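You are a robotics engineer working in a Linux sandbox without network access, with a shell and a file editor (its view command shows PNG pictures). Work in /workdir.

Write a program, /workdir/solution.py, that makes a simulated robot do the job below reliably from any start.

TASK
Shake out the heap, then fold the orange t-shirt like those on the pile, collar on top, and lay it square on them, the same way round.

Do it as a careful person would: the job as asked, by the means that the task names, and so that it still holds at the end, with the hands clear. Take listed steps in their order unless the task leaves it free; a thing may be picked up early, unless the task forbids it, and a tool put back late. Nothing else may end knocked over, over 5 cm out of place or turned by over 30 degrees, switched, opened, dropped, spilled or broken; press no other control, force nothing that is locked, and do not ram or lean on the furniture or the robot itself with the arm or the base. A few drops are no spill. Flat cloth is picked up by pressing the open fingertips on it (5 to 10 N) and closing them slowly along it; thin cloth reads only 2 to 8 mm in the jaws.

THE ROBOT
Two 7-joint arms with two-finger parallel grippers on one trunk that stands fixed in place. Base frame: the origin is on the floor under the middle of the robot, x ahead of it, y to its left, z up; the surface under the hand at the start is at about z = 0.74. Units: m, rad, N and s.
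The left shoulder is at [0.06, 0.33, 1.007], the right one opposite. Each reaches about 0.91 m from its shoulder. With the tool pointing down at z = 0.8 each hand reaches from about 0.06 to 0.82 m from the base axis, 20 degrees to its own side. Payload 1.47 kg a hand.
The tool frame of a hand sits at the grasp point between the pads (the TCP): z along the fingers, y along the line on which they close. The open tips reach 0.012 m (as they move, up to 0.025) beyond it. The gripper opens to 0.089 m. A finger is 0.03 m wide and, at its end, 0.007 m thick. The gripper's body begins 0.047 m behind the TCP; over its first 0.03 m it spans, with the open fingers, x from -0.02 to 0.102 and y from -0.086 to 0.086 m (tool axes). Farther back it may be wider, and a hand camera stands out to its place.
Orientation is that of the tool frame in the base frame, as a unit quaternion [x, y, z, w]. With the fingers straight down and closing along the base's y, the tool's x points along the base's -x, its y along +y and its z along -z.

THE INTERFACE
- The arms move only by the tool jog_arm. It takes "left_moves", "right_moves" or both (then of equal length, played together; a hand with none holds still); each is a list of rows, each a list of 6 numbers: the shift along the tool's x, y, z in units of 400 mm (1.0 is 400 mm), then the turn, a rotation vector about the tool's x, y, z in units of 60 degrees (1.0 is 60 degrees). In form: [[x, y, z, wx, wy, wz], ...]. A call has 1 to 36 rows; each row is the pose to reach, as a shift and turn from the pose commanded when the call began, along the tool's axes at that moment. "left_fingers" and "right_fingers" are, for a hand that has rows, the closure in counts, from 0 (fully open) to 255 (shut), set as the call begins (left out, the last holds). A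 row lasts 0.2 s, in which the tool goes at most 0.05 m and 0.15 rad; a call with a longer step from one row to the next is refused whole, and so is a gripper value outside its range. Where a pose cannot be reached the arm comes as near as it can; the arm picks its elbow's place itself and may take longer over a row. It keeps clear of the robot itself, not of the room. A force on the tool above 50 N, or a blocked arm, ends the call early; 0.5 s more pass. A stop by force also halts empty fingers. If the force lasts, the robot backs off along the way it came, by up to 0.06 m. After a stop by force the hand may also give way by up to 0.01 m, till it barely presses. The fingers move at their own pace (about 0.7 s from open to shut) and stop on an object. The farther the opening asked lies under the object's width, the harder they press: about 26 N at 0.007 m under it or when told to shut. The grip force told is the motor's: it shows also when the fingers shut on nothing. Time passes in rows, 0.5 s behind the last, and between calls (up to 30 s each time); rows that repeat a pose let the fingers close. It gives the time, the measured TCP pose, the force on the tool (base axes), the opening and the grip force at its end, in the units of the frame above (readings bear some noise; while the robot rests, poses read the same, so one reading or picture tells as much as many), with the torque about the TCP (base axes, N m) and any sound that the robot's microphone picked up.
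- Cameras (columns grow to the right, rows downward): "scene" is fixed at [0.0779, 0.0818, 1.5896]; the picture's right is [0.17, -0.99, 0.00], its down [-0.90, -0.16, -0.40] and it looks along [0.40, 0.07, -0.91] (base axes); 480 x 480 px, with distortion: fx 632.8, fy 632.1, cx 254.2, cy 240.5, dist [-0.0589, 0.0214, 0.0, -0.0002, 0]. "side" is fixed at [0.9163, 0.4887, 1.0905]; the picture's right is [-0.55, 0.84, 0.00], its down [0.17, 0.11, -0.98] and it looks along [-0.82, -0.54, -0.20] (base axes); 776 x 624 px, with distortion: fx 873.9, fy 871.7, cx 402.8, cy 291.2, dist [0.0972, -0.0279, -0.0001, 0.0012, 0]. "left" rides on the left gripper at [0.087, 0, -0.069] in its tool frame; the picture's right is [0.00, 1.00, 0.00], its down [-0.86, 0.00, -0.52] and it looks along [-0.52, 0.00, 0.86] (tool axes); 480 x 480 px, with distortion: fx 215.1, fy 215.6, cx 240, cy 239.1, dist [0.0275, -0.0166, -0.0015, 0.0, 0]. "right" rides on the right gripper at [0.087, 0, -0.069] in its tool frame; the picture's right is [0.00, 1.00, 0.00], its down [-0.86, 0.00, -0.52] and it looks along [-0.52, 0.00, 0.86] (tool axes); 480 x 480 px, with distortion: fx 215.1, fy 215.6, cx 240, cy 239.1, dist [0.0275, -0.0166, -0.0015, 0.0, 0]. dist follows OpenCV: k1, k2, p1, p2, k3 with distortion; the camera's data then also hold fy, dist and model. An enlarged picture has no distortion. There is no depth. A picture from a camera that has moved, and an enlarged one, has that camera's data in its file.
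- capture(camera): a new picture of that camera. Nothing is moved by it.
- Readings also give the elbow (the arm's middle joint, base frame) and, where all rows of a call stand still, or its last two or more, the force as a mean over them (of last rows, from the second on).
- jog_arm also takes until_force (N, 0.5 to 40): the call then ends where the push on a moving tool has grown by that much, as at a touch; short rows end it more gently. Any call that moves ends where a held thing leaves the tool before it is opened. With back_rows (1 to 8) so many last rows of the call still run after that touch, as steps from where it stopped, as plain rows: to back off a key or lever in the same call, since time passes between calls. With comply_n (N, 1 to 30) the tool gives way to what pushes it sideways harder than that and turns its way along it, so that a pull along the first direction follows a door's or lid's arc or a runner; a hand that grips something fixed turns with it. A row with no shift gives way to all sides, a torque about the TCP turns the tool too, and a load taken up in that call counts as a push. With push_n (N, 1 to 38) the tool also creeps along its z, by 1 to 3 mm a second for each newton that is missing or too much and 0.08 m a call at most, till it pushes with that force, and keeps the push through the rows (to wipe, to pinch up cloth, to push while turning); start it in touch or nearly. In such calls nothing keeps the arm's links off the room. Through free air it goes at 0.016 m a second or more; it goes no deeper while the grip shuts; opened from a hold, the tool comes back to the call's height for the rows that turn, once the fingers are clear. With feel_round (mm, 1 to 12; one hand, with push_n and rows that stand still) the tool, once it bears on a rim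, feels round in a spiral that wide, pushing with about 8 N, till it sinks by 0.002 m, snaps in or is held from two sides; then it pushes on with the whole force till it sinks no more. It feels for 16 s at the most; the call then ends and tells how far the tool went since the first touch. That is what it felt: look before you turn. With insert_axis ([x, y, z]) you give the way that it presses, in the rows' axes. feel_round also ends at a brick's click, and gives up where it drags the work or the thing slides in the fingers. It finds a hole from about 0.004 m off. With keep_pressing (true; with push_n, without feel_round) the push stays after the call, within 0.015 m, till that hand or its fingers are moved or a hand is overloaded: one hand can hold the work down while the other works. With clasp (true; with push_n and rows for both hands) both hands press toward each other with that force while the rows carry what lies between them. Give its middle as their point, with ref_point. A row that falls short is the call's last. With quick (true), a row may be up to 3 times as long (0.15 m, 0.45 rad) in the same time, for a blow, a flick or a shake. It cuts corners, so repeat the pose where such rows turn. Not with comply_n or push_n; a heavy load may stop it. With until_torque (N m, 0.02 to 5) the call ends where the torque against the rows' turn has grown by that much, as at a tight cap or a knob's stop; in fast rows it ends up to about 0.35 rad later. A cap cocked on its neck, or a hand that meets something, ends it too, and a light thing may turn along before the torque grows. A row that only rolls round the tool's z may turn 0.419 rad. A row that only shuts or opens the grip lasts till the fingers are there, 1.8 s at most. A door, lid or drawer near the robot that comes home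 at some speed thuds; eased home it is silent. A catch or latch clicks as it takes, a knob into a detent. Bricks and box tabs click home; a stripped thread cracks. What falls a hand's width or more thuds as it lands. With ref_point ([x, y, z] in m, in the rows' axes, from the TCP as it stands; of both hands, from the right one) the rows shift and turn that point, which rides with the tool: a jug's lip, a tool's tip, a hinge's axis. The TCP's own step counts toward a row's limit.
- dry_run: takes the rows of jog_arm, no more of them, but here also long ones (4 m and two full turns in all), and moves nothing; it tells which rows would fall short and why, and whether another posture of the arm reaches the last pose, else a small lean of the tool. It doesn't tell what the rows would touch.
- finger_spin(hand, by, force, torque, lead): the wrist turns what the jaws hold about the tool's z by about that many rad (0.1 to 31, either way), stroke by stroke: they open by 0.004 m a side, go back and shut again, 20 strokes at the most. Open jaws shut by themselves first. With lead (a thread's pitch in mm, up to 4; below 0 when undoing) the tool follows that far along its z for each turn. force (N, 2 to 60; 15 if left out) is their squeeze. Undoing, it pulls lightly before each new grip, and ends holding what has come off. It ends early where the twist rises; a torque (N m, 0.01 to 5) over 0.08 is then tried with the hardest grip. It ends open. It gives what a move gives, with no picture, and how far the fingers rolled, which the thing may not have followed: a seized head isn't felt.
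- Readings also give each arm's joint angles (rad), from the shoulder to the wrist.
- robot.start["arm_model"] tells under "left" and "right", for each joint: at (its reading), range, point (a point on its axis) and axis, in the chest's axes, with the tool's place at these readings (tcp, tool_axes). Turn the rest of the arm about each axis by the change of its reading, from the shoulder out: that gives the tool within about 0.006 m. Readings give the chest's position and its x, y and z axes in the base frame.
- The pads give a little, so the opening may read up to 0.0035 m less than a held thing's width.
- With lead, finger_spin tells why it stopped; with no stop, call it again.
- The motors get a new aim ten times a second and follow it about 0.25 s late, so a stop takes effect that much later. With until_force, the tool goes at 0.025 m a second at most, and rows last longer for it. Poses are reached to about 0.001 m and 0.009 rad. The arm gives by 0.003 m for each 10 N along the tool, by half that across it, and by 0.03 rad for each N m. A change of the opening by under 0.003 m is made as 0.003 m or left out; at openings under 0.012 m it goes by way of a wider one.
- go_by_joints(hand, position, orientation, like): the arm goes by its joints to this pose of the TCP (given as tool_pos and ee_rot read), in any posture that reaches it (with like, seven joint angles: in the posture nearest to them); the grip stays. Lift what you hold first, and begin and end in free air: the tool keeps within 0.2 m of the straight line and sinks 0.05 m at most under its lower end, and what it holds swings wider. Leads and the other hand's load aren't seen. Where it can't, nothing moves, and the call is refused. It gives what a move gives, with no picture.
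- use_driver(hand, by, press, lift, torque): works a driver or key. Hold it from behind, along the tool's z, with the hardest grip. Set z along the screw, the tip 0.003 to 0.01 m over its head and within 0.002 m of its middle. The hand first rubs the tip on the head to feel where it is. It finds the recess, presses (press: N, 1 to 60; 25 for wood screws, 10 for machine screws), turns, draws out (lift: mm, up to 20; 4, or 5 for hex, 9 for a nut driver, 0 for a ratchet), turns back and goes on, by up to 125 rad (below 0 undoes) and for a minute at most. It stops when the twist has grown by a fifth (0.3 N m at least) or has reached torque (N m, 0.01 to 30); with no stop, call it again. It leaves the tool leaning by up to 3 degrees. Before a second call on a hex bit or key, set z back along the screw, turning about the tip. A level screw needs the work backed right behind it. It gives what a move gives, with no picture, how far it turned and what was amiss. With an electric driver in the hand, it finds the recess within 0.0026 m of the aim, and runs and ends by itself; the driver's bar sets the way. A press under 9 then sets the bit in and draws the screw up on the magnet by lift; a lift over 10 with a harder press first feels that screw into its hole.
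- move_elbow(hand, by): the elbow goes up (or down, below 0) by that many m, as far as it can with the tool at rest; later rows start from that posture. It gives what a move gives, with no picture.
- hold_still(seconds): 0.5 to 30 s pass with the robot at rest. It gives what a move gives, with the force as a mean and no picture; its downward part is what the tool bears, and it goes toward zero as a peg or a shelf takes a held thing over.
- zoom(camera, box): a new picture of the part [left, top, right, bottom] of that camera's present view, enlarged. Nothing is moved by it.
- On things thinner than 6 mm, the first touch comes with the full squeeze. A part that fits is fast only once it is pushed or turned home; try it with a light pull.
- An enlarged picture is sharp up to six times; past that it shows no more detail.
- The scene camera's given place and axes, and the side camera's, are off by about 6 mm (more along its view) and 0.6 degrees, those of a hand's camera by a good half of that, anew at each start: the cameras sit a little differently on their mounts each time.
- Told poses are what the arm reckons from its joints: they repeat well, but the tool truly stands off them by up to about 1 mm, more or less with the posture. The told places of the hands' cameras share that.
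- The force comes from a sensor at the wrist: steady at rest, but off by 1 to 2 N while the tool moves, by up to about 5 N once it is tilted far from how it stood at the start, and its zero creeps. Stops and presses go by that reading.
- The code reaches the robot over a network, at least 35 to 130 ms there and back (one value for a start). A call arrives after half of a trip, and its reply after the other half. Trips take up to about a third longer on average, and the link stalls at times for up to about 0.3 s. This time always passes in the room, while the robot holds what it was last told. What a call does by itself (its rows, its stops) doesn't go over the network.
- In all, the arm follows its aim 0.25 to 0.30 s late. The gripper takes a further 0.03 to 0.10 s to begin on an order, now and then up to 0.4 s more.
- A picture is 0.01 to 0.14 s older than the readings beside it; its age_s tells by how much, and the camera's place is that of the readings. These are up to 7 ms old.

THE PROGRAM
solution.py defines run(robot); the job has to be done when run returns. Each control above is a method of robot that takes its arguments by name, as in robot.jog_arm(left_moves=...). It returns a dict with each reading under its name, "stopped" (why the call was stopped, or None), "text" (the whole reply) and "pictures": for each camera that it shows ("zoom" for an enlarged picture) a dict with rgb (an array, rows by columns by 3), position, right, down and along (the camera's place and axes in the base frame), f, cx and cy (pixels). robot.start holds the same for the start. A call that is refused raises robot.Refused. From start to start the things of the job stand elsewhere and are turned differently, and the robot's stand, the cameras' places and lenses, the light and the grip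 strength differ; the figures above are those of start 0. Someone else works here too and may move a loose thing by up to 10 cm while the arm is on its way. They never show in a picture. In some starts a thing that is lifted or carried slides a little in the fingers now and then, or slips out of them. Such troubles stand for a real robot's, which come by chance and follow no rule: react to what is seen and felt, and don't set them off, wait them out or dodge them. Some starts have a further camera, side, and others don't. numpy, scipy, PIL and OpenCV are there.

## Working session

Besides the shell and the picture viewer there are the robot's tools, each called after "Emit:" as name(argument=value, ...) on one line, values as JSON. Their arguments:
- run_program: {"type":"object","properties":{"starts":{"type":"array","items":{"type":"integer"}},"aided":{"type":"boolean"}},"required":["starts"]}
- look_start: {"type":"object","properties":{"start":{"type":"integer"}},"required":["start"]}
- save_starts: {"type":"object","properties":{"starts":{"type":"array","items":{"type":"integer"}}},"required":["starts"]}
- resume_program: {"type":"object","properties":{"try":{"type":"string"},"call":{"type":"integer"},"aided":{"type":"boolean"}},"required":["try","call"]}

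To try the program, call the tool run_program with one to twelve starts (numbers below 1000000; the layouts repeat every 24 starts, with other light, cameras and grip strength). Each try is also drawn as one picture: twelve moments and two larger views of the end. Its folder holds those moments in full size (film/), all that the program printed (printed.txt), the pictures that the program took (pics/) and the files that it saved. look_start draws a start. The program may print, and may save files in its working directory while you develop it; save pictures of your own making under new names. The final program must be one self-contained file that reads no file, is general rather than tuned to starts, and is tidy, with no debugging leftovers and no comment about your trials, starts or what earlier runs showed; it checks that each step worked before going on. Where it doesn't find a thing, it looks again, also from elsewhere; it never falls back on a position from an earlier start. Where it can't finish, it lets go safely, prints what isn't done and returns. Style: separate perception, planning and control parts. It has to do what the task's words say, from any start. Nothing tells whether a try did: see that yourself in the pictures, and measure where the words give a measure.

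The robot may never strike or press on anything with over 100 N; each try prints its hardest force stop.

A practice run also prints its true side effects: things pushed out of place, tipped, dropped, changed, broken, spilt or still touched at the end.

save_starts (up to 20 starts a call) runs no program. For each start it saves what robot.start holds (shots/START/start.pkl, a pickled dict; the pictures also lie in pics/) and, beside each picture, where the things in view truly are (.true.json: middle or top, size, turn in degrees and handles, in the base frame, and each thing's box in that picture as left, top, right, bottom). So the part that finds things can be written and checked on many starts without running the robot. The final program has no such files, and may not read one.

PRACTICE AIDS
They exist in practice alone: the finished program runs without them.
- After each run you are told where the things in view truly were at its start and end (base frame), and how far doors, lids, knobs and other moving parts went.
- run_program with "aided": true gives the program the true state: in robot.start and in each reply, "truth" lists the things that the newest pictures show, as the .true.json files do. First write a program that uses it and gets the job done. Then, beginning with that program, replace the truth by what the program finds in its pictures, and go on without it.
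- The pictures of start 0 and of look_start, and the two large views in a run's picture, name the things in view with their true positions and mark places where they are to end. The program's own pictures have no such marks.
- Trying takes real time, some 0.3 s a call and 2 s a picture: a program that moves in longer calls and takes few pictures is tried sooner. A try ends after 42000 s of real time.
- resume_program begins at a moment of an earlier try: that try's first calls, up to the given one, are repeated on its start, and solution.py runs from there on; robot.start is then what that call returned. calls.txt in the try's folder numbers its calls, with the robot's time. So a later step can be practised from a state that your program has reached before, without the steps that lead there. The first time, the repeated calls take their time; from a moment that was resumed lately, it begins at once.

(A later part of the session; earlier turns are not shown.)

```bash
cd /workdir; sed -n 800,1110p dev/main.py; cat dev/judge.py; cat dev/truth026.py
```

```text
                   for hand, goal in goals.items()})
        self.right_elbows(HANDS)
        self.trail = []

    def look(self, place, yaw=0.0):
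        """A picture from above the place, with the other hand out of the way."""
        hand = "left" if place[1] > 0.22 else "right"
        self.look_from({hand: view_pose(place, VIEW_HEIGHT, yaw), OTHER[hand]: parked(OTHER[hand], place)})
        picture = self.picture(hand, (90, 0, 390, 300))
        return {**picture, "position": picture["position"] - np.append(self.camera_error, 0) * (hand == "right")}


# ---------------------------------------------------------------- the job

class Stage(enum.IntEnum):
    """What the last step should have made of the shirt."""
    HEAP = 0
    HEM_LEFT = 1
    FLAT = 2
    ONE_SIDE = 3
    STRIP = 4
    ON_PILE = 5
    UNTIDY = 6
    DONE = 7


LEFT_TO_DO = {
    Stage.HEAP: "the shirt is not shaken out, folded or laid on the pile",
    Stage.HEM_LEFT: "the shirt is not spread flat, folded or laid on the pile",
    Stage.FLAT: "the shirt is not folded or laid on the pile",
    Stage.ONE_SIDE: "the shirt is only partly folded, and not on the pile",
    Stage.STRIP: "the shirt is only partly folded, and not on the pile",
    Stage.ON_PILE: "the shirt lies on the pile, but is not squared up",
    Stage.UNTIDY: "the shirt lies on the pile, but not neatly",
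}


class Job:
    """Looks at the shirt before each step, and goes back to shaking it out where a step has not worked."""

    def __init__(self, robot):
        self.arms = Arms(robot)
        self.stage = Stage.HEAP
        self.table = self.site = None
        self.pile = self.top = self.print_area = None
        self.home = None            # where the pile stood, once it has been pushed
        self.place = self.shirt = None      # where the shirt should be, and how it was last seen
        self.held = []              # where the corners that it was last shaken by were put down
        self.hem_shakes = self.nudges = 0

    # looking

    def scan(self):
        """Finds the table, and returns the middles of the shirt and the pile, looking from several places."""
        for x, left, right in ((0.53, 0.25, -0.33), (0.66, 0.1, -0.5), (0.45, 0.45, -0.1)):
            self.arms.look_from({hand: view_pose(np.array([x, y]), 0.54) for hand, y in zip(HANDS, (left, right))})
            view = overview({hand: self.arms.picture(hand) for hand in HANDS})
            self.table = self.table or find_table(view)
            blobs = view.blobs(self.table)[:2]
            if len(blobs) >= (2 if self.stage < Stage.ON_PILE else 1):
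                blobs.sort(key=squareness if self.pile is None else lambda blob: -norm(blob.centre - self.pile.centre))
                return blobs[0].centre, blobs[-1].centre
        raise Trouble("the shirt and the pile are not both to be seen")

    def cloth_on_pile(self, place, height, yaw=0.0):
        """The cloth at the place, seen at that height above the table; looks again if it lies elsewhere."""
        for _ in range(3):
            blobs = top_view(self.arms.look(place, yaw), place, height).blobs(self.table)
            blob = min(blobs, key=lambda blob: norm(blob.centre - place), default=None)
            if blob and norm(blob.centre - place) < 0.06:
                return blob
            place = blob.centre if blob and norm(blob.centre - place) < 0.16 else self.scan()[1]
        raise Trouble("the pile is not to be seen")

    def survey(self):
        """Finds the shirt and measures the pile. Two views of the pile tell the camera's error."""
        self.arms.release(HANDS, OPEN)
        self.place, place = self.scan()
        self.top = self.arms.feel_height(place)
        if self.top < 0.02:
            raise Trouble("the pile is not where it was seen")
        turned, blob = (self.cloth_on_pile(place, self.top - 0.008, yaw) for yaw in (-math.pi / 2, 0.0))
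        error = camera_error(blob.centre, turned.centre)
        self.arms.camera_error = error * (norm(error) < 0.015)
        pile = folded_box(blob)
        self.pile, self.print_area = pile._replace(centre=pile.centre - self.arms.camera_error), blob.printed

    def see_pile(self, expected):
        height = self.top + (0.015 if self.stage >= Stage.ON_PILE else -0.008)
        seen = squared_box(self.cloth_on_pile(expected.centre, height), expected.angle)
        self.pile = self.pile._replace(centre=seen.centre, angle=seen.angle)

    def see_shirt(self):
        for _ in range(3):
            view = top_view(self.arms.look(self.place), self.place)
            view.hide(self.pile.corners(), self.top, 0.014)
            blobs = view.blobs(self.table)
            if blobs and norm(blobs[0].centre - self.place) < 0.09:
                self.shirt = blobs[0]
                return self.shirt
            self.place = blobs[0].centre if blobs else self.scan()[0]
        raise Trouble("the shirt is not to be seen")

    def check_unmoved(self):
        """Makes sure, from where the hands are, that no cloth lies where there was none."""
        view = top_view(self.arms.picture("right"), self.shirt.centre, cell=0.002)
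        view.hide(self.shirt.outline, 0.06 if self.stage < Stage.FLAT else 0.025, 0.018)
        view.hide(self.pile.corners(), self.top, 0.022)
        if view.orange_area(self.table) > 0.001:
            self.see_pile(self.pile)
            raise Trouble("something has been moved")

    # the pile

    def slide_pile(self, goal):
        """Pushes the board sideways to the goal."""
        for pushes in range(3):
            if abs(self.pile.local(goal.centre)[1]) < (0.025 if pushes else 0.015):
                break
            self.home = self.home or self.pile
            make = push_path(self.pile, goal)
            self.arms.move({"right": [make(0, 0.02, 0.2), make(0, 0.02)]}, OPEN, level=True)
            self.arms.move({"right": [make(part) for part in np.linspace(0, 1, 5)]}, step=0.025, level=True)
            self.arms.move({"right": [make(1, 0.02), make(1, 0.02, 0.14)]}, level=True)
            self.see_pile(goal)

    def make_room(self):
        """Sets the pile aside if it is in the way, and plans where to work."""
        if pile_aside(self.pile, self.table) is not self.pile:
            self.see_pile(self.pile)
            self.slide_pile(pile_aside(self.home or self.pile, self.table))
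        self.site = plan_site(self.table, self.pile)

    def pile_is_home(self):
        return self.home is None or norm(self.pile.centre - self.home.centre) < 0.045 and \
            abs(self.pile.angle - self.home.angle) < 0.45

    def put_pile_back(self):
        if self.home:
            self.slide_pile(self.home)

    # the shirt

    def take(self, grips, opening, first=None, **options):
        self.arms.move(ready_poses(grips, first))
        self.check_unmoved()
        if first:
            self.arms.pinch_in_line(grips, first, opening)
        else:
            self.arms.pinch(grips, opening, **options)

    def carry(self, place, goal, height, level=0.0):
        """Draws the shirt by one place on it to the goal, carried at that height."""
        arms = self.arms
        hand, grip = lone_grip(place)
        arms.move({hand: shifted(grip, up=0.2), OTHER[hand]: parked(OTHER[hand], goal)})
        arms.pinch({hand: grip}, 0.04, thickness=level)
        over = goal - SIDE[hand] * 0.6 * height * Y
        arms.move({hand: [shifted(grip, up=height), pose(over, height, grip[3]), pose(goal, 0.015, grip[3])]})
        arms.release([hand], 0.05)
        self.place = goal

    def shake_by_ends(self, ends):
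        arms, site = self.arms, self.site
        grips = end_grips(ends)
        middle = np.array([site.sideways[0] - 0.04, site.flat[1]])
        for hand, grip in grips.items():
            if too_far(hand, grip):
                return self.carry(grip[:2], middle + 0.1 * (grip[:2] - middle) / norm(grip[:2] - middle), 0.02)
        apart = grips["left"][:2] - grips["right"][:2]
        self.take(grips, 0.04, "right" if apart[1] < 0.01 and apart[0] > 0.25 else None, above=0.13)
        half = max(0.12, norm(apart) / 2 - 0.015)
        arms.move({hand: [shifted(arms.at[hand], up=0.08), hung_by_ends(hand, middle, 0.40, 0, half)] for hand in HANDS})
        arms.move(sideways_lay(site, middle, arms.shake(4, max(0.01, 0.24 - half))))
        arms.release(HANDS, 0.06)
        self.stage, self.place = Stage.HEM_LEFT, site.sideways - 0.13 * Y
        self.held, self.hem_shakes = [arms.at[hand][:2] for hand in HANDS], 0
        arms.move({"left": [shifted(arms.at["left"], 0.03 * Y, 0.07), shifted(arms.at["left"], 0.25 * Y, 0.17)],
                   "right": [shifted(arms.at["right"], up=0.07), shifted(arms.at["right"], -0.1 * (X + Y), 0.2)]})

    def shake_by_hem(self, hem):
        arms = self.arms
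        grips = hem_grips(hem)
        self.take(grips, 0.032, "right" if hem.angle < -0.8 else None)
        make, half = hung_by_hem(hem, grips), hem.width / 2 - 0.024
        start, middle = hem.at(0.12, 0), np.array([self.site.far - SWING, self.site.flat[1]])
        arms.move(both(make, *((start + (middle - start) * k, 0.18 + 0.3 * k, k, half) for k in np.linspace(0, 1, 5))))
        arms.flick(flat_lay(self.site, make, arms.shake(1.5, 0.035)))
        arms.release(HANDS, 0.042)
        self.stage, self.place = Stage.FLAT, self.site.flat + 0.2 * X
        self.held, self.hem_shakes = [arms.at[hand][:2] for hand in HANDS], self.hem_shakes + 1

    def fold_under(self, line, side, end):
        """Folds one side under along the line; the fold ends that far inside of where the line was."""
        arms = self.arms
        out = side * perp(unit(line.angle))
        grips, first = line_grips(line.at(0.032 - line.length / 2, 0), line.at(line.length / 2 - 0.063, 0))
        self.take(grips, 0.04, first)
        arms.move(tuck_path(grips, first, out, end))
        self.stage = Stage.ONE_SIDE if side > 0 else Stage.STRIP
        self.place = line.centre - out * (end + 0.09)
        for hand in (OTHER[first], first):
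            lowered, away = tuck_release(hand, grips[hand], first, out, end)
            arms.move({hand: lowered})
            arms.release([hand], 0.02)
            arms.move({hand: away})

    def fold_left(self, body, width):
        """The fold is drawn out to smooth it, and as far as the pile needs the room."""
        drag = max(self.site.strip - body.centre[1] - 0.028, min(FIRST_DRAG, self.table.left - body.centre[1] - 0.13))
        self.fold_under(body._replace(centre=body.at(0, width / 2 - 0.0035)), 1, -drag)

    def fold_right(self, left_half, width):
        """The line shares the first fold's error between width and symmetry. A drag would undo that fold."""
        self.fold_under(left_half._replace(centre=left_half.at(0, -0.75 * width)), -1, 0.008)

    def lay_on_pile(self, strip):
        arms = self.arms
        self.see_pile(self.pile)
        self.slide_pile(pile_stand(self.pile, self.home or self.pile, self.top, strip, self.table))
        self.take({hand: reaching(hand, across(strip, hand, -0.006, 0.0), level=True) for hand in HANDS},
                  HALF_OPEN, thickness=0.002)
        path = pile_lay(self.pile, self.top)
        arms.move({hand: [shifted(arms.at[hand], up=0.3), path[hand][0]] for hand in HANDS})
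        arms.move(path)
        arms.release(HANDS, 0.025)
        self.stage, self.nudges = Stage.ON_PILE, 0
        back = -0.035 * unit(self.pile.angle)
        arms.move({hand: [shifted(arms.at[hand], back, 0.015), shifted(arms.at[hand], back + SIDE[hand] * 0.03 * Y, 0.1)]
                   for hand in HANDS})

    def square_up(self):
        """Pushes in what juts out over the pile's sides. Once there is nothing to push, judges how the shirt lies."""
        blob = self.cloth_on_pile(self.pile.centre, self.top + 0.015)
        seen = squared_box(blob, self.pile.angle)
        if norm(seen.centre - self.pile.centre) > 0.03:
            self.pile = self.pile._replace(centre=seen.centre, angle=seen.angle)
        places = jutting(blob, self.pile) if self.nudges < MOST_NUDGES else []
        if not places:
            self.stage = Stage.DONE if lies_neatly(blob, self.pile) else Stage.UNTIDY
        self.nudges += 1
        for place in places:
            above, beside, inside = nudge_path(self.pile, self.top, place)
            self.arms.move({"right": [above, beside]}, 0.025, level=True)
            self.arms.move({"right": inside}, step=0.01, level=True)
            self.arms.move({"right": [beside, above]}, level=True)

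    def take_off_pile(self):
        """Takes an untidy shirt back to the table by a shoulder."""
        self.make_room()
        self.carry(self.pile.at(self.pile.length / 2 - 0.015, 0.3 * self.pile.width),
                   self.site.flat + 0.15 * X - 0.1 * Y, 0.42, self.top + 0.003)
        self.stage, self.held = Stage.HEAP, []

    def step(self):
        """Does the next thing that the shirt, as it is seen to lie, calls for."""
        if self.pile is None:
            self.survey()
        if self.stage == Stage.ON_PILE:
            return self.square_up()
        if self.stage == Stage.UNTIDY:
            return self.take_off_pile()
        blob, width = self.see_shirt(), self.pile.width - NARROWER
        strip = self.stage == Stage.STRIP and folded_strip(blob, width)
        if strip:
            return self.lay_on_pile(strip)
        left_half = self.stage == Stage.ONE_SIDE and first_fold(blob, width)
        if left_half:
            return self.fold_right(left_half, width)
        self.make_room()
        body = self.stage >= Stage.FLAT and flat_shirt(blob)
        face_up, worn_out = blob.printed >= min(0.0005, 0.3 * self.print_area), self.hem_shakes >= 3
        in_place = body and norm(body.at(-body.length / 2, 0) - self.site.flat) < 0.08
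        if in_place and face_up and body.length > (1.7 if worn_out else 1.77) * self.pile.length:
            return self.fold_left(body, width)
        if body and (worn_out or not face_up):
            return self.shake_by_ends(cuffs(blob, body))
        hem = self.stage > Stage.HEAP and not worn_out and find_hem(blob, Y if self.stage == Stage.HEM_LEFT else -X)
        if hem:
            return self.shake_by_hem(hem)
        return self.shake_by_ends(loose_ends(blob, self.table, self.held))

    def tried(self, action):
        """Runs the action; if it goes wrong, lets go safely."""
        try:
            action()
            return True
        except (Trouble, self.arms.robot.Refused) as why:
            print("A step did not work:", why)
            self.arms.back_out()
            return False

    def do(self):
        """Returns what is not done."""
        for steps_left in range(MOST_STEPS, 0, -1):
            if self.stage == Stage.DONE or self.stage == Stage.UNTIDY and steps_left < MOST_STEPS / 2:
                break
            self.tried(self.step)
        if not self.tried(self.put_pile_back):
            self.tried(lambda: (self.see_pile(self.pile), self.put_pile_back()))
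        undone = [LEFT_TO_DO[self.stage]] if self.stage in LEFT_TO_DO else []
        return undone + ["the pile is not back in its place"] * (not self.pile_is_home())


def run(robot):
    undone = Job(robot).do()
    print("Not done: " + "; ".join(undone) if undone else "The shirt lies folded on the pile.")
"""python3 dev/judge.py RUN: final bundle against the true pile, mm; view/m.png"""
import sys,glob,json,importlib
sys.path.insert(0,'/workdir/dev')
from main import *; from lay import LAY; from mont import mont
I=lambda v:(np.array(v)*1000).round().astype(int).tolist()
def load(f):
    j=json.load(open(f[:-4]+'.json')); p={k:(np.array(v) if isinstance(v,list) else v) for k,v in j.items()}
    p['rgb']=cv2.imread(f)[...,::-1].copy(); return p
def top(ref):
    k,x,y,t=ref; B=Box(np.array([x,y]),math.radians(t+90),.229,.189)
    if k=='low': return B._replace(centre=B.at(.003,.0025),angle=B.angle+.025)
    if k=='board': return B._replace(centre=B.at(.0055,.002),angle=B.angle+.01)
    return B
if __name__=='__main__':
    run=sys.argv[1]; T=importlib.import_module('truth'+run).T; ims=[]
    for n,(ref,neck) in T.items():
        d=f'/workdir/runs/{run}_start{n}'; L=LAY[n%24]; tb=Table(L['near'],L['left']); B=top(ref); c=B.centre
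        p=load(sorted(glob.glob(d+'/pics/*_zoom.png'))[-1])
        b=min(TopView(p,c-.33,c+.33,.068).blobs(tb),key=lambda b:norm(b.centre-c)); loc=B.local(b.outline); a,s=loc.T
        sq=squared_box(b,B.angle)
        e=[[int(1000*f(s[abs(a-x)<.003])) if (abs(a-x)<.003).any() else 0 for x in (-.09,-.03,.03,.07)] for f in (np.max,np.min)]
        print(n,'size',I(np.ptp(loc,axis=0)),'ends',I([a.min(),a.max()]),'sides',I([s.max(),s.min()]),'L',e[0],'R',e[1],'neck',I(B.local(np.array(neck))),'turn',round(math.degrees(sq.angle-B.angle),1),'fill',round(squareness(b),2))
        g=np.mgrid[.16:-.16:-.0008,.16:-.16:-.0008]; W=c+g[0][...,None]*unit(B.angle)+g[1][...,None]*perp(unit(B.angle))
        r=np.dstack([W,np.full(W.shape[:2],.74+.068)])-p['position']; z=r@p['along']
        im=cv2.remap(p['rgb'],(r@p['right']/z*p['f']+p['cx']).astype('f4'),(r@p['down']/z*p['f']+p['cy']).astype('f4'),cv2.INTER_CUBIC)[...,::-1].copy()
        q=lambda v:int((.16-v)/.0008)
        cv2.rectangle(im,(q(.0945),q(.1145)),(q(-.0945),q(-.1145)),(0,255,0),1); cv2.putText(im,str(n),(4,22),0,.8,(0,255,255),2); ims.append(im)
    mont(ims,'/workdir/view/m.png',4,400)
T={96000:(('top',.497,-.34,-78),(.591,-.315)),96001:(('top',.697,-.48,-82),(.799,-.466)),96002:(('top',.553,-.479,-119),(.642,-.526)),
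96003:(('top',.507,-.513,-101),(.608,-.537)),96006:(('top',.58,-.482,-91),(.682,-.487)),96008:(('top',.533,-.464,-71),(.631,-.433)),
96010:(('top',.564,-.479,-71),(.66,-.449)),96011:(('top',.652,-.472,-106),(.756,-.49)),96013:(('top',.551,-.476,-113),(.64,-.519)),
96019:(('top',.614,-.087,-73),(.714,-.058)),96021:(('top',.602,-.626,-86),(.697,-.625)),96022:(('top',.628,-.502,-97),(.724,-.52))}
```

```bash
cd /workdir; cp dev/main.py dev/main_029.py; cp dev/main.py solution.py; python3 -c "print(120000%24, 144000%24)"
```

```text
0 0
```

Emit:
run_program(starts=[120000,120001,120002,120003,120006,120008,120010,120011,120013,120019,120021,120022], aided=false)

```text
start 120000: the program ran to its end; ended at 296 s after 134 calls; force stops 0; side effects: none; picture: runs/029_start120000/film.png
truly, at the start (base frame, m): orange t-shirt middle [0.394, 0.091, 0.772], its own corners (two of the hem, then the upper outer ends) [[0.414, 0.014, 0.741], [0.392, 0.084, 0.741], [0.482, 0.158, 0.741], [0.329, 0.023, 0.741]], the middle of its top edge [0.401, 0.178, 0.745], 21% lying open; folded orange t-shirt middle [0.497, -0.347, 0.783], turned -79.0 degrees; folded orange t-shirt middle [0.495, -0.351, 0.762], turned -80.0 degrees
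truly, at the end (base frame, m): orange t-shirt middle [0.484, -0.339, 0.808], its own corners (two of the hem, then the upper outer ends) [[0.569, -0.263, 0.805], [0.582, -0.375, 0.812], [0.512, -0.32, 0.818], [0.537, -0.352, 0.799]], the middle of its top edge [0.59, -0.329, 0.796], 27% lying open; folded orange t-shirt middle [0.497, -0.337, 0.783], turned -77.0 degrees; folded orange t-shirt middle [0.495, -0.341, 0.762], turned -78.0 degrees; pile board middle [0.492, -0.34, 0.746], turned -78.0 degrees
The shirt lies folded on the pile.

start 120001: the program ran to its end; ended at 302 s after 131 calls; force stops 0; side effects: none; picture: runs/029_start120001/film.png
truly, at the start (base frame, m): orange t-shirt middle [0.583, -0.126, 0.772], its own corners (two of the hem, then the upper outer ends) [[0.59, -0.205, 0.741], [0.579, -0.133, 0.741], [0.68, -0.074, 0.741], [0.507, -0.184, 0.741]], the middle of its top edge [0.603, -0.042, 0.745], 20% lying open
truly, at the end (base frame, m): orange t-shirt middle [0.687, -0.48, 0.809], its own corners (two of the hem, then the upper outer ends) [[0.776, -0.423, 0.795], [0.758, -0.506, 0.821], [0.734, -0.472, 0.823], [0.747, -0.497, 0.803]], the middle of its top edge [0.796, -0.458, 0.795], 26% lying open; folded orange t-shirt middle [0.697, -0.478, 0.783], turned -82.0 degrees; folded orange t-shirt middle [0.694, -0.481, 0.762], turned -83.0 degrees; pile board middle [0.691, -0.48, 0.746], turned -82.0 degrees
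The shirt lies folded on the pile.

start 120002: the program ran to its end; ended at 263 s after 121 calls; force stops 0; side effects: none; picture: runs/029_start120002/film.png
truly, at the start (base frame, m): orange t-shirt middle [0.481, -0.057, 0.772], its own corners (two of the hem, then the upper outer ends) [[0.48, -0.137, 0.741], [0.477, -0.064, 0.741], [0.583, -0.015, 0.741], [0.4, -0.107, 0.741]], the middle of its top edge [0.509, 0.025, 0.745], 21% lying open; folded orange t-shirt middle [0.553, -0.487, 0.783], turned -119.0 degrees; folded orange t-shirt middle [0.549, -0.488, 0.762], turned -120.0 degrees; pile board middle [0.547, -0.486, 0.746], turned -120.0 degrees
truly, at the end (base frame, m): orange t-shirt middle [0.545, -0.476, 0.809], its own corners (two of the hem, then the upper outer ends) [[0.656, -0.479, 0.795], [0.61, -0.55, 0.802], [0.595, -0.456, 0.807], [0.552, -0.531, 0.812]], the middle of its top edge [0.641, -0.532, 0.796], 25% lying open; folded orange t-shirt middle [0.552, -0.483, 0.783], turned -118.0 degrees; folded orange t-shirt middle [0.548, -0.484, 0.762], turned -120.0 degrees; pile board middle [0.546, -0.482, 0.746], turned -119.0 degrees
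The shirt lies folded on the pile.

start 120003: the program ran to its end; ended at 282 s after 126 calls; force stops 0; side effects: none; picture: runs/029_start120003/film.png
truly, at the start (base frame, m): orange t-shirt middle [0.5, -0.076, 0.772], its own corners (two of the hem, then the upper outer ends) [[0.508, -0.154, 0.741], [0.496, -0.082, 0.741], [0.596, -0.022, 0.741], [0.425, -0.134, 0.741]], the middle of its top edge [0.518, 0.009, 0.745], 20% lying open; folded orange t-shirt middle [0.505, -0.523, 0.783], turned -102.0 degrees; folded orange t-shirt middle [0.501, -0.525, 0.762], turned -104.0 degrees; pile board middle [0.499, -0.524, 0.746], turned -103.0 degrees
truly, at the end (base frame, m): orange t-shirt middle [0.499, -0.502, 0.81], its own corners (two of the hem, then the upper outer ends) [[0.597, -0.498, 0.799], [0.56, -0.52, 0.811], [0.539, -0.456, 0.821], [0.519, -0.533, 0.812]], the middle of its top edge [0.612, -0.513, 0.795], 25% lying open; folded orange t-shirt middle [0.508, -0.512, 0.783], turned -101.0 degrees; folded orange t-shirt middle [0.505, -0.514, 0.762], turned -102.0 degrees; pile board middle [0.502, -0.512, 0.746], turned -101.0 degrees
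The shirt lies folded on the pile.

start 120006: the program ran to its end; ended at 242 s after 111 calls; force stops 0; side effects: none; picture: runs/029_start120006/film.png
truly, at the start (base frame, m): orange t-shirt middle [0.545, -0.043, 0.772], its own corners (two of the hem, then the upper outer ends) [[0.521, -0.118, 0.741], [0.54, -0.048, 0.741], [0.655, -0.033, 0.741], [0.454, -0.066, 0.741]], the middle of its top edge [0.597, 0.027, 0.745], 20% lying open
truly, at the end (base frame, m): orange t-shirt middle [0.571, -0.48, 0.81], its own corners (two of the hem, then the upper outer ends) [[0.663, -0.456, 0.808], [0.644, -0.524, 0.811], [0.622, -0.476, 0.817], [0.598, -0.523, 0.804]], the middle of its top edge [0.683, -0.475, 0.795], 25% lying open; folded orange t-shirt middle [0.578, -0.48, 0.783], turned -91.0 degrees; folded orange t-shirt middle [0.575, -0.483, 0.762], turned -92.0 degrees; pile board middle [0.573, -0.482, 0.746], turned -92.0 degrees
The shirt lies folded on the pile.

start 120008: the program ran to its end; ended at 246 s after 112 calls; force stops 0; side effects: none; picture: runs/029_start120008/film.png
truly, at the start (base frame, m): orange t-shirt middle [0.517, -0.058, 0.772], its own corners (two of the hem, then the upper outer ends) [[0.515, -0.138, 0.741], [0.513, -0.065, 0.741], [0.619, -0.017, 0.741], [0.436, -0.107, 0.741]], the middle of its top edge [0.546, 0.023, 0.745], 21% lying open; folded orange t-shirt middle [0.535, -0.471, 0.783], turned -72.0 degrees; folded orange t-shirt middle [0.533, -0.475, 0.762], turned -73.0 degrees; pile board middle [0.53, -0.475, 0.746], turned -73.0 degrees
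truly, at the end (base frame, m): orange t-shirt middle [0.522, -0.463, 0.81], its own corners (two of the hem, then the upper outer ends) [[0.598, -0.423, 0.811], [0.611, -0.452, 0.805], [0.55, -0.413, 0.816], [0.573, -0.467, 0.813]], the middle of its top edge [0.616, -0.432, 0.795], 23% lying open; folded orange t-shirt middle [0.535, -0.462, 0.783], turned -71.0 degrees; folded orange t-shirt middle [0.533, -0.466, 0.762], turned -72.0 degrees; pile board middle [0.53, -0.466, 0.746], turned -71.0 degrees
The shirt lies folded on the pile.

start 120010: the program ran to its end; ended at 235 s after 108 calls; force stops 0; side effects: none; picture: runs/029_start120010/film.png
truly, at the start (base frame, m): orange t-shirt middle [0.605, -0.088, 0.772], its own corners (two of the hem, then the upper outer ends) [[0.622, -0.165, 0.741], [0.603, -0.095, 0.741], [0.696, -0.024, 0.741], [0.537, -0.153, 0.741]], the middle of its top edge [0.615, -0.001, 0.745], 21% lying open; folded orange t-shirt middle [0.565, -0.483, 0.783], turned -73.0 degrees; folded orange t-shirt middle [0.563, -0.486, 0.762], turned -74.0 degrees; pile board middle [0.56, -0.487, 0.746], turned -73.0 degrees
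truly, at the end (base frame, m): orange t-shirt middle [0.55, -0.475, 0.811], its own corners (two of the hem, then the upper outer ends) [[0.635, -0.41, 0.805], [0.642, -0.465, 0.802], [0.585, -0.429, 0.826], [0.592, -0.507, 0.805]], the middle of its top edge [0.649, -0.427, 0.805], 24% lying open; folded orange t-shirt middle [0.563, -0.472, 0.783], turned -72.0 degrees; folded orange t-shirt middle [0.561, -0.476, 0.762], turned -73.0 degrees; pile board middle [0.558, -0.476, 0.746], turned -72.0 degrees
The shirt lies folded on the pile.

start 120011: the program ran to its end; ended at 283 s after 121 calls; force stops 0; side effects: none; picture: runs/029_start120011/film.png
truly, at the start (base frame, m): orange t-shirt middle [0.598, 0.012, 0.772], its own corners (two of the hem, then the upper outer ends) [[0.6, -0.067, 0.741], [0.594, 0.005, 0.741], [0.698, 0.059, 0.741], [0.519, -0.04, 0.741]], the middle of its top edge [0.623, 0.095, 0.745], 20% lying open; folded orange t-shirt middle [0.651, -0.478, 0.783], turned -107.0 degrees
truly, at the end (base frame, m): orange t-shirt middle [0.631, -0.449, 0.809], its own corners (two of the hem, then the upper outer ends) [[0.742, -0.432, 0.795], [0.69, -0.527, 0.819], [0.694, -0.467, 0.815], [0.655, -0.487, 0.814]], the middle of its top edge [0.738, -0.483, 0.795], 27% lying open; folded orange t-shirt middle [0.639, -0.457, 0.783], turned -107.0 degrees; folded orange t-shirt middle [0.636, -0.459, 0.762], turned -108.0 degrees; pile board middle [0.633, -0.458, 0.746], turned -107.0 degrees
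The shirt lies folded on the pile.

start 120013: the program ran to its end; ended at 248 s after 110 calls; force stops 0; side effects: none; picture: runs/029_start120013/film.png
truly, at the start (base frame, m): orange t-shirt middle [0.509, -0.079, 0.772], its own corners (two of the hem, then the upper outer ends) [[0.543, -0.151, 0.741], [0.508, -0.086, 0.741], [0.582, 0.004, 0.741], [0.458, -0.158, 0.741]], the middle of its top edge [0.499, 0.007, 0.745], 20% lying open; folded orange t-shirt middle [0.551, -0.483, 0.783], turned -114.0 degrees; folded orange t-shirt middle [0.547, -0.485, 0.762], turned -115.0 degrees; pile board middle [0.544, -0.483, 0.746], turned -114.0 degrees
truly, at the end (base frame, m): orange t-shirt middle [0.538, -0.463, 0.809], its own corners (two of the hem, then the upper outer ends) [[0.641, -0.481, 0.798], [0.599, -0.504, 0.809], [0.585, -0.451, 0.814], [0.558, -0.5, 0.812]], the middle of its top edge [0.64, -0.505, 0.795], 25% lying open; folded orange t-shirt middle [0.547, -0.47, 0.783], turned -113.0 degrees; folded orange t-shirt middle [0.544, -0.472, 0.762], turned -114.0 degrees; pile board middle [0.541, -0.469, 0.746], turned -113.0 degrees
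The shirt lies folded on the pile.

start 120019: the program ran to its end; ended at 296 s after 136 calls; force stops 0; side effects: none; picture: runs/029_start120019/film.png
truly, at the start (base frame, m): orange t-shirt middle [0.601, 0.385, 0.772], its own corners (two of the hem, then the upper outer ends) [[0.622, 0.308, 0.741], [0.599, 0.378, 0.741], [0.688, 0.453, 0.741], [0.537, 0.316, 0.741]], the middle of its top edge [0.607, 0.472, 0.745], 20% lying open; folded orange t-shirt middle [0.622, -0.086, 0.783], turned -74.0 degrees; folded orange t-shirt middle [0.62, -0.09, 0.762], turned -75.0 degrees; pile board middle [0.617, -0.09, 0.746], turned -75.0 degrees
truly, at the end (base frame, m): orange t-shirt middle [0.613, -0.098, 0.81], its own corners (two of the hem, then the upper outer ends) [[0.708, -0.03, 0.804], [0.719, -0.089, 0.806], [0.648, -0.045, 0.818], [0.655, -0.096, 0.811]], the middle of its top edge [0.713, -0.071, 0.808], 25% lying open; folded orange t-shirt middle [0.616, -0.093, 0.783], turned -73.0 degrees; folded orange t-shirt middle [0.614, -0.097, 0.762], turned -75.0 degrees; pile board middle [0.611, -0.097, 0.746], turned -74.0 degrees
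The shirt lies folded on the pile.

start 120021: the program ran to its end; ended at 258 s after 108 calls; force stops 0; side effects: none; picture: runs/029_start120021/film.png
truly, at the start (base frame, m): orange t-shirt middle [0.475, -0.125, 0.772], its own corners (two of the hem, then the upper outer ends) [[0.479, -0.204, 0.741], [0.471, -0.132, 0.741], [0.573, -0.076, 0.741], [0.398, -0.18, 0.741]], the middle of its top edge [0.497, -0.041, 0.745], 20% lying open; folded orange t-shirt middle [0.601, -0.629, 0.783], turned -88.0 degrees; folded orange t-shirt middle [0.599, -0.632, 0.762], turned -90.0 degrees
truly, at the end (base frame, m): orange t-shirt middle [0.587, -0.622, 0.812], its own corners (two of the hem, then the upper outer ends) [[0.664, -0.579, 0.817], [0.655, -0.638, 0.804], [0.632, -0.573, 0.823], [0.626, -0.636, 0.816]], the middle of its top edge [0.691, -0.623, 0.795], 24% lying open; folded orange t-shirt middle [0.6, -0.622, 0.783], turned -87.0 degrees; folded orange t-shirt middle [0.597, -0.625, 0.762], turned -88.0 degrees; pile board middle [0.594, -0.624, 0.746], turned -87.0 degrees
The shirt lies folded on the pile.

start 120022: the program ran to its end; ended at 267 s after 113 calls; force stops 0; side effects: none; picture: runs/029_start120022/film.png
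truly, at the start (base frame, m): orange t-shirt middle [0.623, -0.131, 0.772], its own corners (two of the hem, then the upper outer ends) [[0.62, -0.21, 0.741], [0.619, -0.138, 0.741], [0.726, -0.092, 0.741], [0.541, -0.178, 0.741]], the middle of its top edge [0.654, -0.05, 0.745], 20% lying open
truly, at the end (base frame, m): orange t-shirt middle [0.61, -0.496, 0.808], its own corners (two of the hem, then the upper outer ends) [[0.714, -0.453, 0.808], [0.683, -0.53, 0.8], [0.671, -0.458, 0.814], [0.621, -0.534, 0.805]], the middle of its top edge [0.722, -0.51, 0.795], 26% lying open; pile board middle [0.617, -0.501, 0.746], turned -97.0 degrees
The shirt lies folded on the pile.
```

```bash
cd /workdir; cat > dev/truth029.py <<'E'
T={120000:(('top',.497,-.337,-77),(.59,-.329)),120001:(('top',.697,-.478,-82),(.796,-.458)),120002:(('top',.552,-.483,-118),(.641,-.532)),
120003:(('top',.508,-.512,-101),(.612,-.513)),120006:(('top',.578,-.48,-91),(.683,-.475)),120008:(('top',.535,-.462,-71),(.616,-.432)),
120010:(('top',.563,-.472,-72),(.649,-.427)),120011:(('top',.639,-.457,-107),(.738,-.483)),120013:(('top',.547,-.47,-113),(.64,-.505)),
120019:(('top',.616,-.093,-73),(.713,-.071)),120021:(('top',.6,-.622,-87),(.691,-.623)),120022:(('board',.617,-.501,-97),(.722,-.51))}
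E
python3 dev/judge.py 029
```

```text
120000 size [229, 193] ends [-117, 112] sides [100, -93] L [89, 95, 92, 99] R [-82, -91, -90, -91] neck [92, -13] turn -0.1 fill 0.89
120001 size [227, 192] ends [-113, 114] sides [97, -94] L [86, 89, 94, 96] R [-85, -88, -93, -92] neck [101, 6] turn 0.4 fill 0.9
120002 size [228, 181] ends [-124, 104] sides [91, -90] L [79, 85, 87, 90] R [-81, -84, -88, -90] neck [102, -1] turn -0.1 fill 0.88
120003 size [241, 186] ends [-125, 116] sides [101, -85] L [83, 94, 99, 101] R [-81, -83, -84, -83] neck [102, 19] turn 2.3 fill 0.87
120006 size [226, 184] ends [-115, 111] sides [91, -93] L [78, 84, 90, 90] R [-83, -85, -92, -87] neck [105, 7] turn 0.6 fill 0.89
120008 size [233, 174] ends [-116, 117] sides [92, -82] L [79, 85, 91, 90] R [-78, -80, -81, -80] neck [86, 2] turn 2.0 fill 0.86
120010 size [235, 180] ends [-120, 115] sides [92, -87] L [75, 86, 91, 91] R [-82, -85, -87, -86] neck [96, 16] turn 2.4 fill 0.88
120011 size [230, 192] ends [-119, 111] sides [104, -89] L [97, 99, 101, 100] R [-78, -83, -88, -86] neck [102, 4] turn -1.2 fill 0.91
120013 size [233, 176] ends [-120, 113] sides [87, -89] L [81, 84, 86, 85] R [-83, -86, -87, -88] neck [99, 4] turn 0.2 fill 0.91
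120019 size [230, 187] ends [-108, 122] sides [91, -96] L [81, 87, 90, 91] R [-80, -83, -92, -95] neck [99, -7] turn -2.7 fill 0.88
120021 size [221, 182] ends [-116, 105] sides [97, -85] L [81, 87, 92, 94] R [-75, -82, -83, -79] neck [91, -6] turn 2.4 fill 0.89
120022 size [232, 185] ends [-117, 115] sides [96, -89] L [81, 89, 92, 95] R [-80, -85, -86, -87] neck [100, 1] turn 1.1 fill 0.89
```

View /workdir/view/m.png

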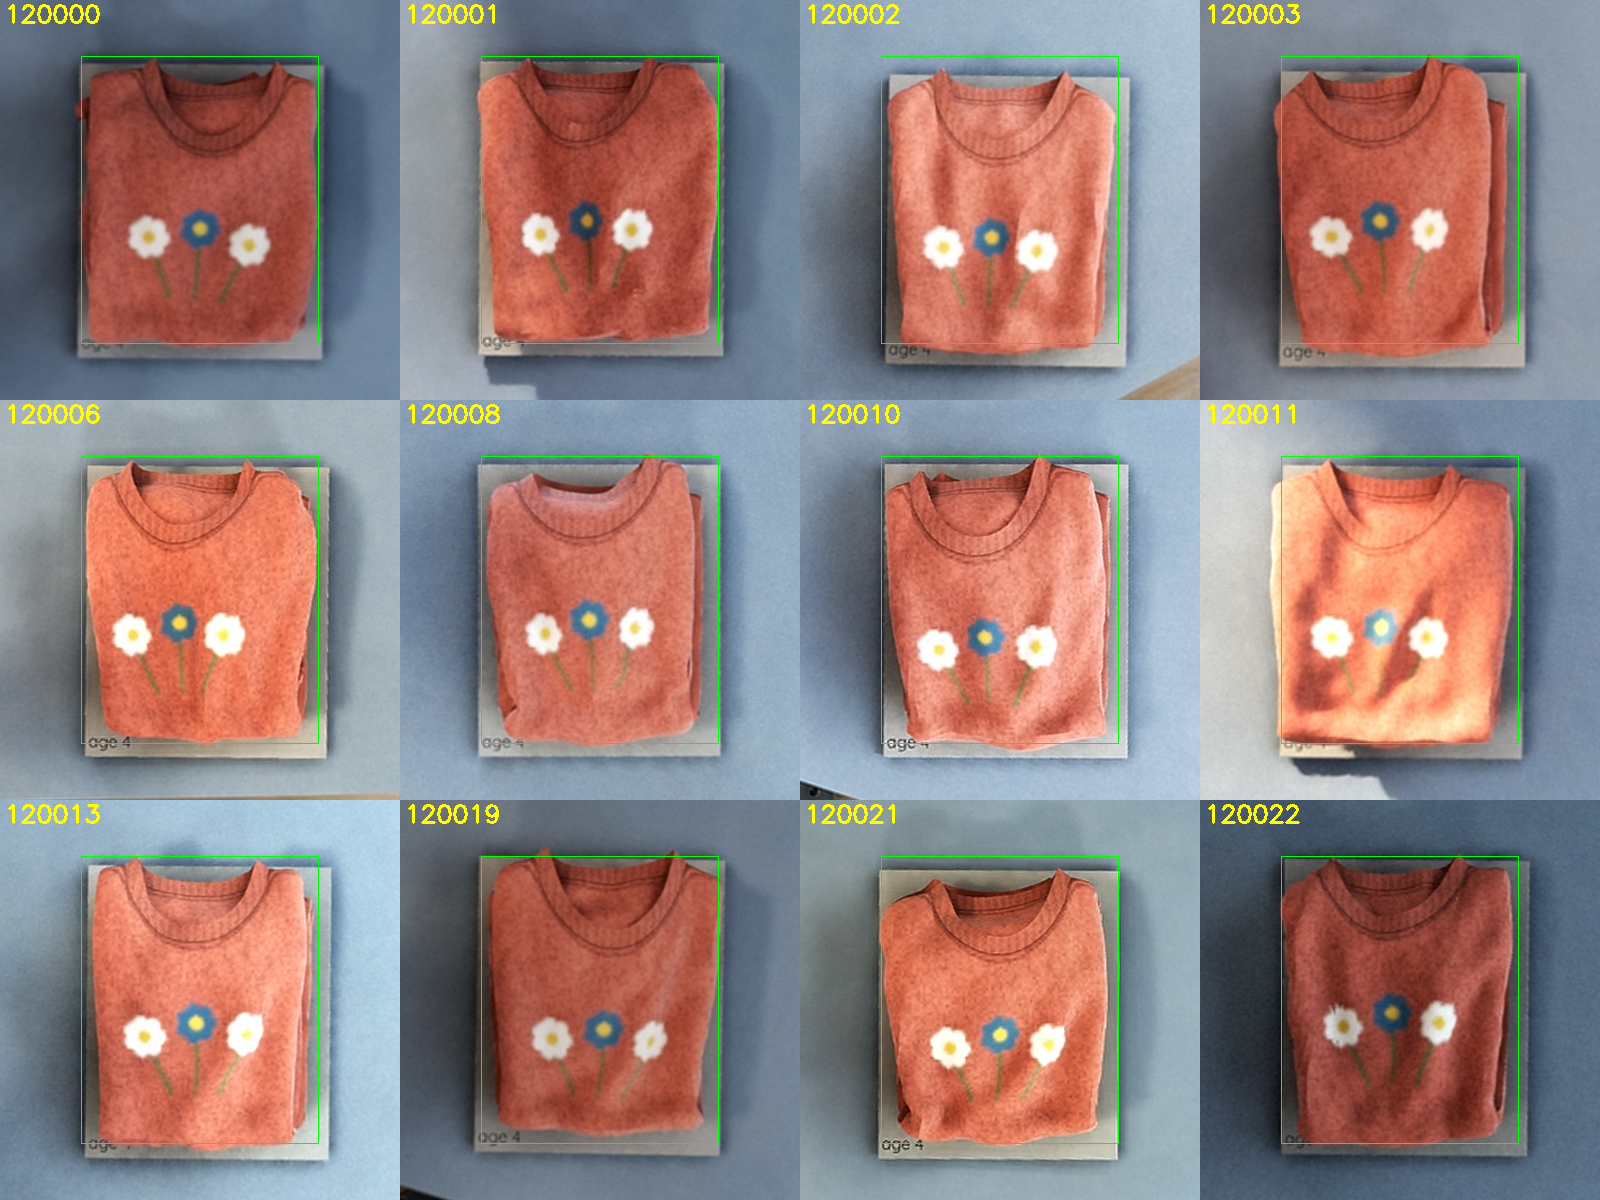

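```bash
cd /workdir; ls runs/029_start120003 runs/029_start120003/film runs/029_start120003/pics; tail -25 runs/029_start120003/calls.txt | cut -c1-200; python3 dev/chain2.py 029 2>&1 | tail -20; cat runs/029_start*/printed.txt
```

```text
runs/029_start120003:
calls.txt
film
film.png
pics
printed.txt
solution.py

runs/029_start120003/film:
00_0s.png
01_22s.png
02_47s.png
03_61s.png
04_81s.png
05_102s.png
06_125s.png
07_156s.png
08_184s.png
09_207s.png
10_247s.png
11_282s.png

runs/029_start120003/pics:
000_left.json
000_left.png
000_right.json
000_right.png
000_scene.json
000_scene.png
000_side.json
000_side.png
004_zoom.json
004_zoom.png
005_zoom.json
005_zoom.png
010_zoom.json
010_zoom.png
014_zoom.json
014_zoom.png
018_zoom.json
018_zoom.png
021_zoom.json
021_zoom.png
037_zoom.json
037_zoom.png
040_zoom.json
040_zoom.png
061_zoom.json
061_zoom.png
064_zoom.json
064_zoom.png
086_zoom.json
086_zoom.png
088_zoom.json
088_zoom.png
109_zoom.json
109_zoom.png
114_zoom.json
114_zoom.png
120_zoom.json
120_zoom.png
122_zoom.json
122_zoom.png
133_zoom.json
133_zoom.png
139_zoom.json
139_zoom.png
145_zoom.json
145_zoom.png
150_zoom.json
150_zoom.png
156_zoom.json
156_zoom.png
102 234.2 s jog_arm
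103 235.2 s jog_arm
104 236.6 s jog_arm
105 240.8 s jog_arm
106 240.9 s zoom
107 244.4 s jog_arm
108 246.7 s jog_arm
109 248.1 s jog_arm
110 251.1 s jog_arm
111 251.1 s zoom
112 254.7 s jog_arm
113 256.1 s jog_arm
114 257.5 s jog_arm
115 260.5 s jog_arm
116 260.6 s zoom
117 264.2 s jog_arm
118 265.6 s jog_arm
119 267.0 s jog_arm
120 270.1 s jog_arm
121 270.2 s zoom
122 274.1 s jog_arm
123 277.4 s jog_arm
124 278.8 s jog_arm
125 281.8 s jog_arm
126 281.8 s zoom
      n   pileW    drag    col0   left1 restHem restMid  stripW      sL      sR   spine      fL      fR       W   pfill    fill
 120000     180      30       0      93     242     245     175      93      78     171     111      79     193      91      88
 120001     177      58       0      85     249     244     171      70      98     171      86     103     192      91      89
 120002     176      40       0      84     237     237     155      75      77     160      91      89     181      91      88
 120003     180      27       0      81     255     250     153      76      83     164      78     107     186      91      86
 120006     176      58       0      78     251     246     157      70      85     161      81     101     184      92      89
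 120008     176      46       0      84     250     248     153      79      78     157      85      87     174      91      86
 120010     178      60       1      81     247     243     158      73      90     157      74     104     180      92      87
 120011     185      42       0      86     238     241     175      82      94     175      92      97     192      92      90
 120013     178      52      -1      85     246     244     156      78      84     164      82      92     176      91      90
 120019     180      30       0      81     250     245     165      80      87     161      99      87     187      92      87
 120021     175      36       1      90     239     242     161      82      76     156      91      86     182      92      88
 120022     180      41       0      86     257     253     168      84      84     161      92      90     185      91      89
120009.7   178.4    43.3     0.1    84.5   246.8   244.8   162.2    78.5    84.5   163.2    88.5    93.5   184.3    91.4    88.1
    7.5     2.7    11.1     0.5     3.9     6.3     4.0     7.9     6.2     6.6     5.9     9.5     8.4     5.9     0.5     1.3
  left1    0.12   -0.37    0.06    1.00   -0.49   -0.14    0.56    0.79   -0.32    0.33    0.69   -0.67    0.29   -0.28    0.23
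 stripW    0.60   -0.14    0.02    0.56   -0.22   -0.04    1.00    0.51    0.44    0.74    0.67   -0.24    0.83    0.10    0.48
     fL    0.29   -0.60   -0.10    0.69   -0.34   -0.10    0.67    0.80   -0.27    0.38    1.00   -0.80    0.53   -0.10    0.13
     fR    0.08    0.47    0.09   -0.67    0.37    0.11   -0.24   -0.77    0.64    0.10   -0.80    1.00    0.07    0.15   -0.00
      W    0.58   -0.29    0.05    0.29   -0.09   -0.02    0.83    0.27    0.46    0.78    0.53    0.07    1.00    0.10    0.28
The shirt lies folded on the pile.
The shirt lies folded on the pile.
The shirt lies folded on the pile.
The shirt lies folded on the pile.
The shirt lies folded on the pile.
The shirt lies folded on the pile.
The shirt lies folded on the pile.
The shirt lies folded on the pile.
The shirt lies folded on the pile.
The shirt lies folded on the pile.
The shirt lies folded on the pile.
The shirt lies folded on the pile.
```

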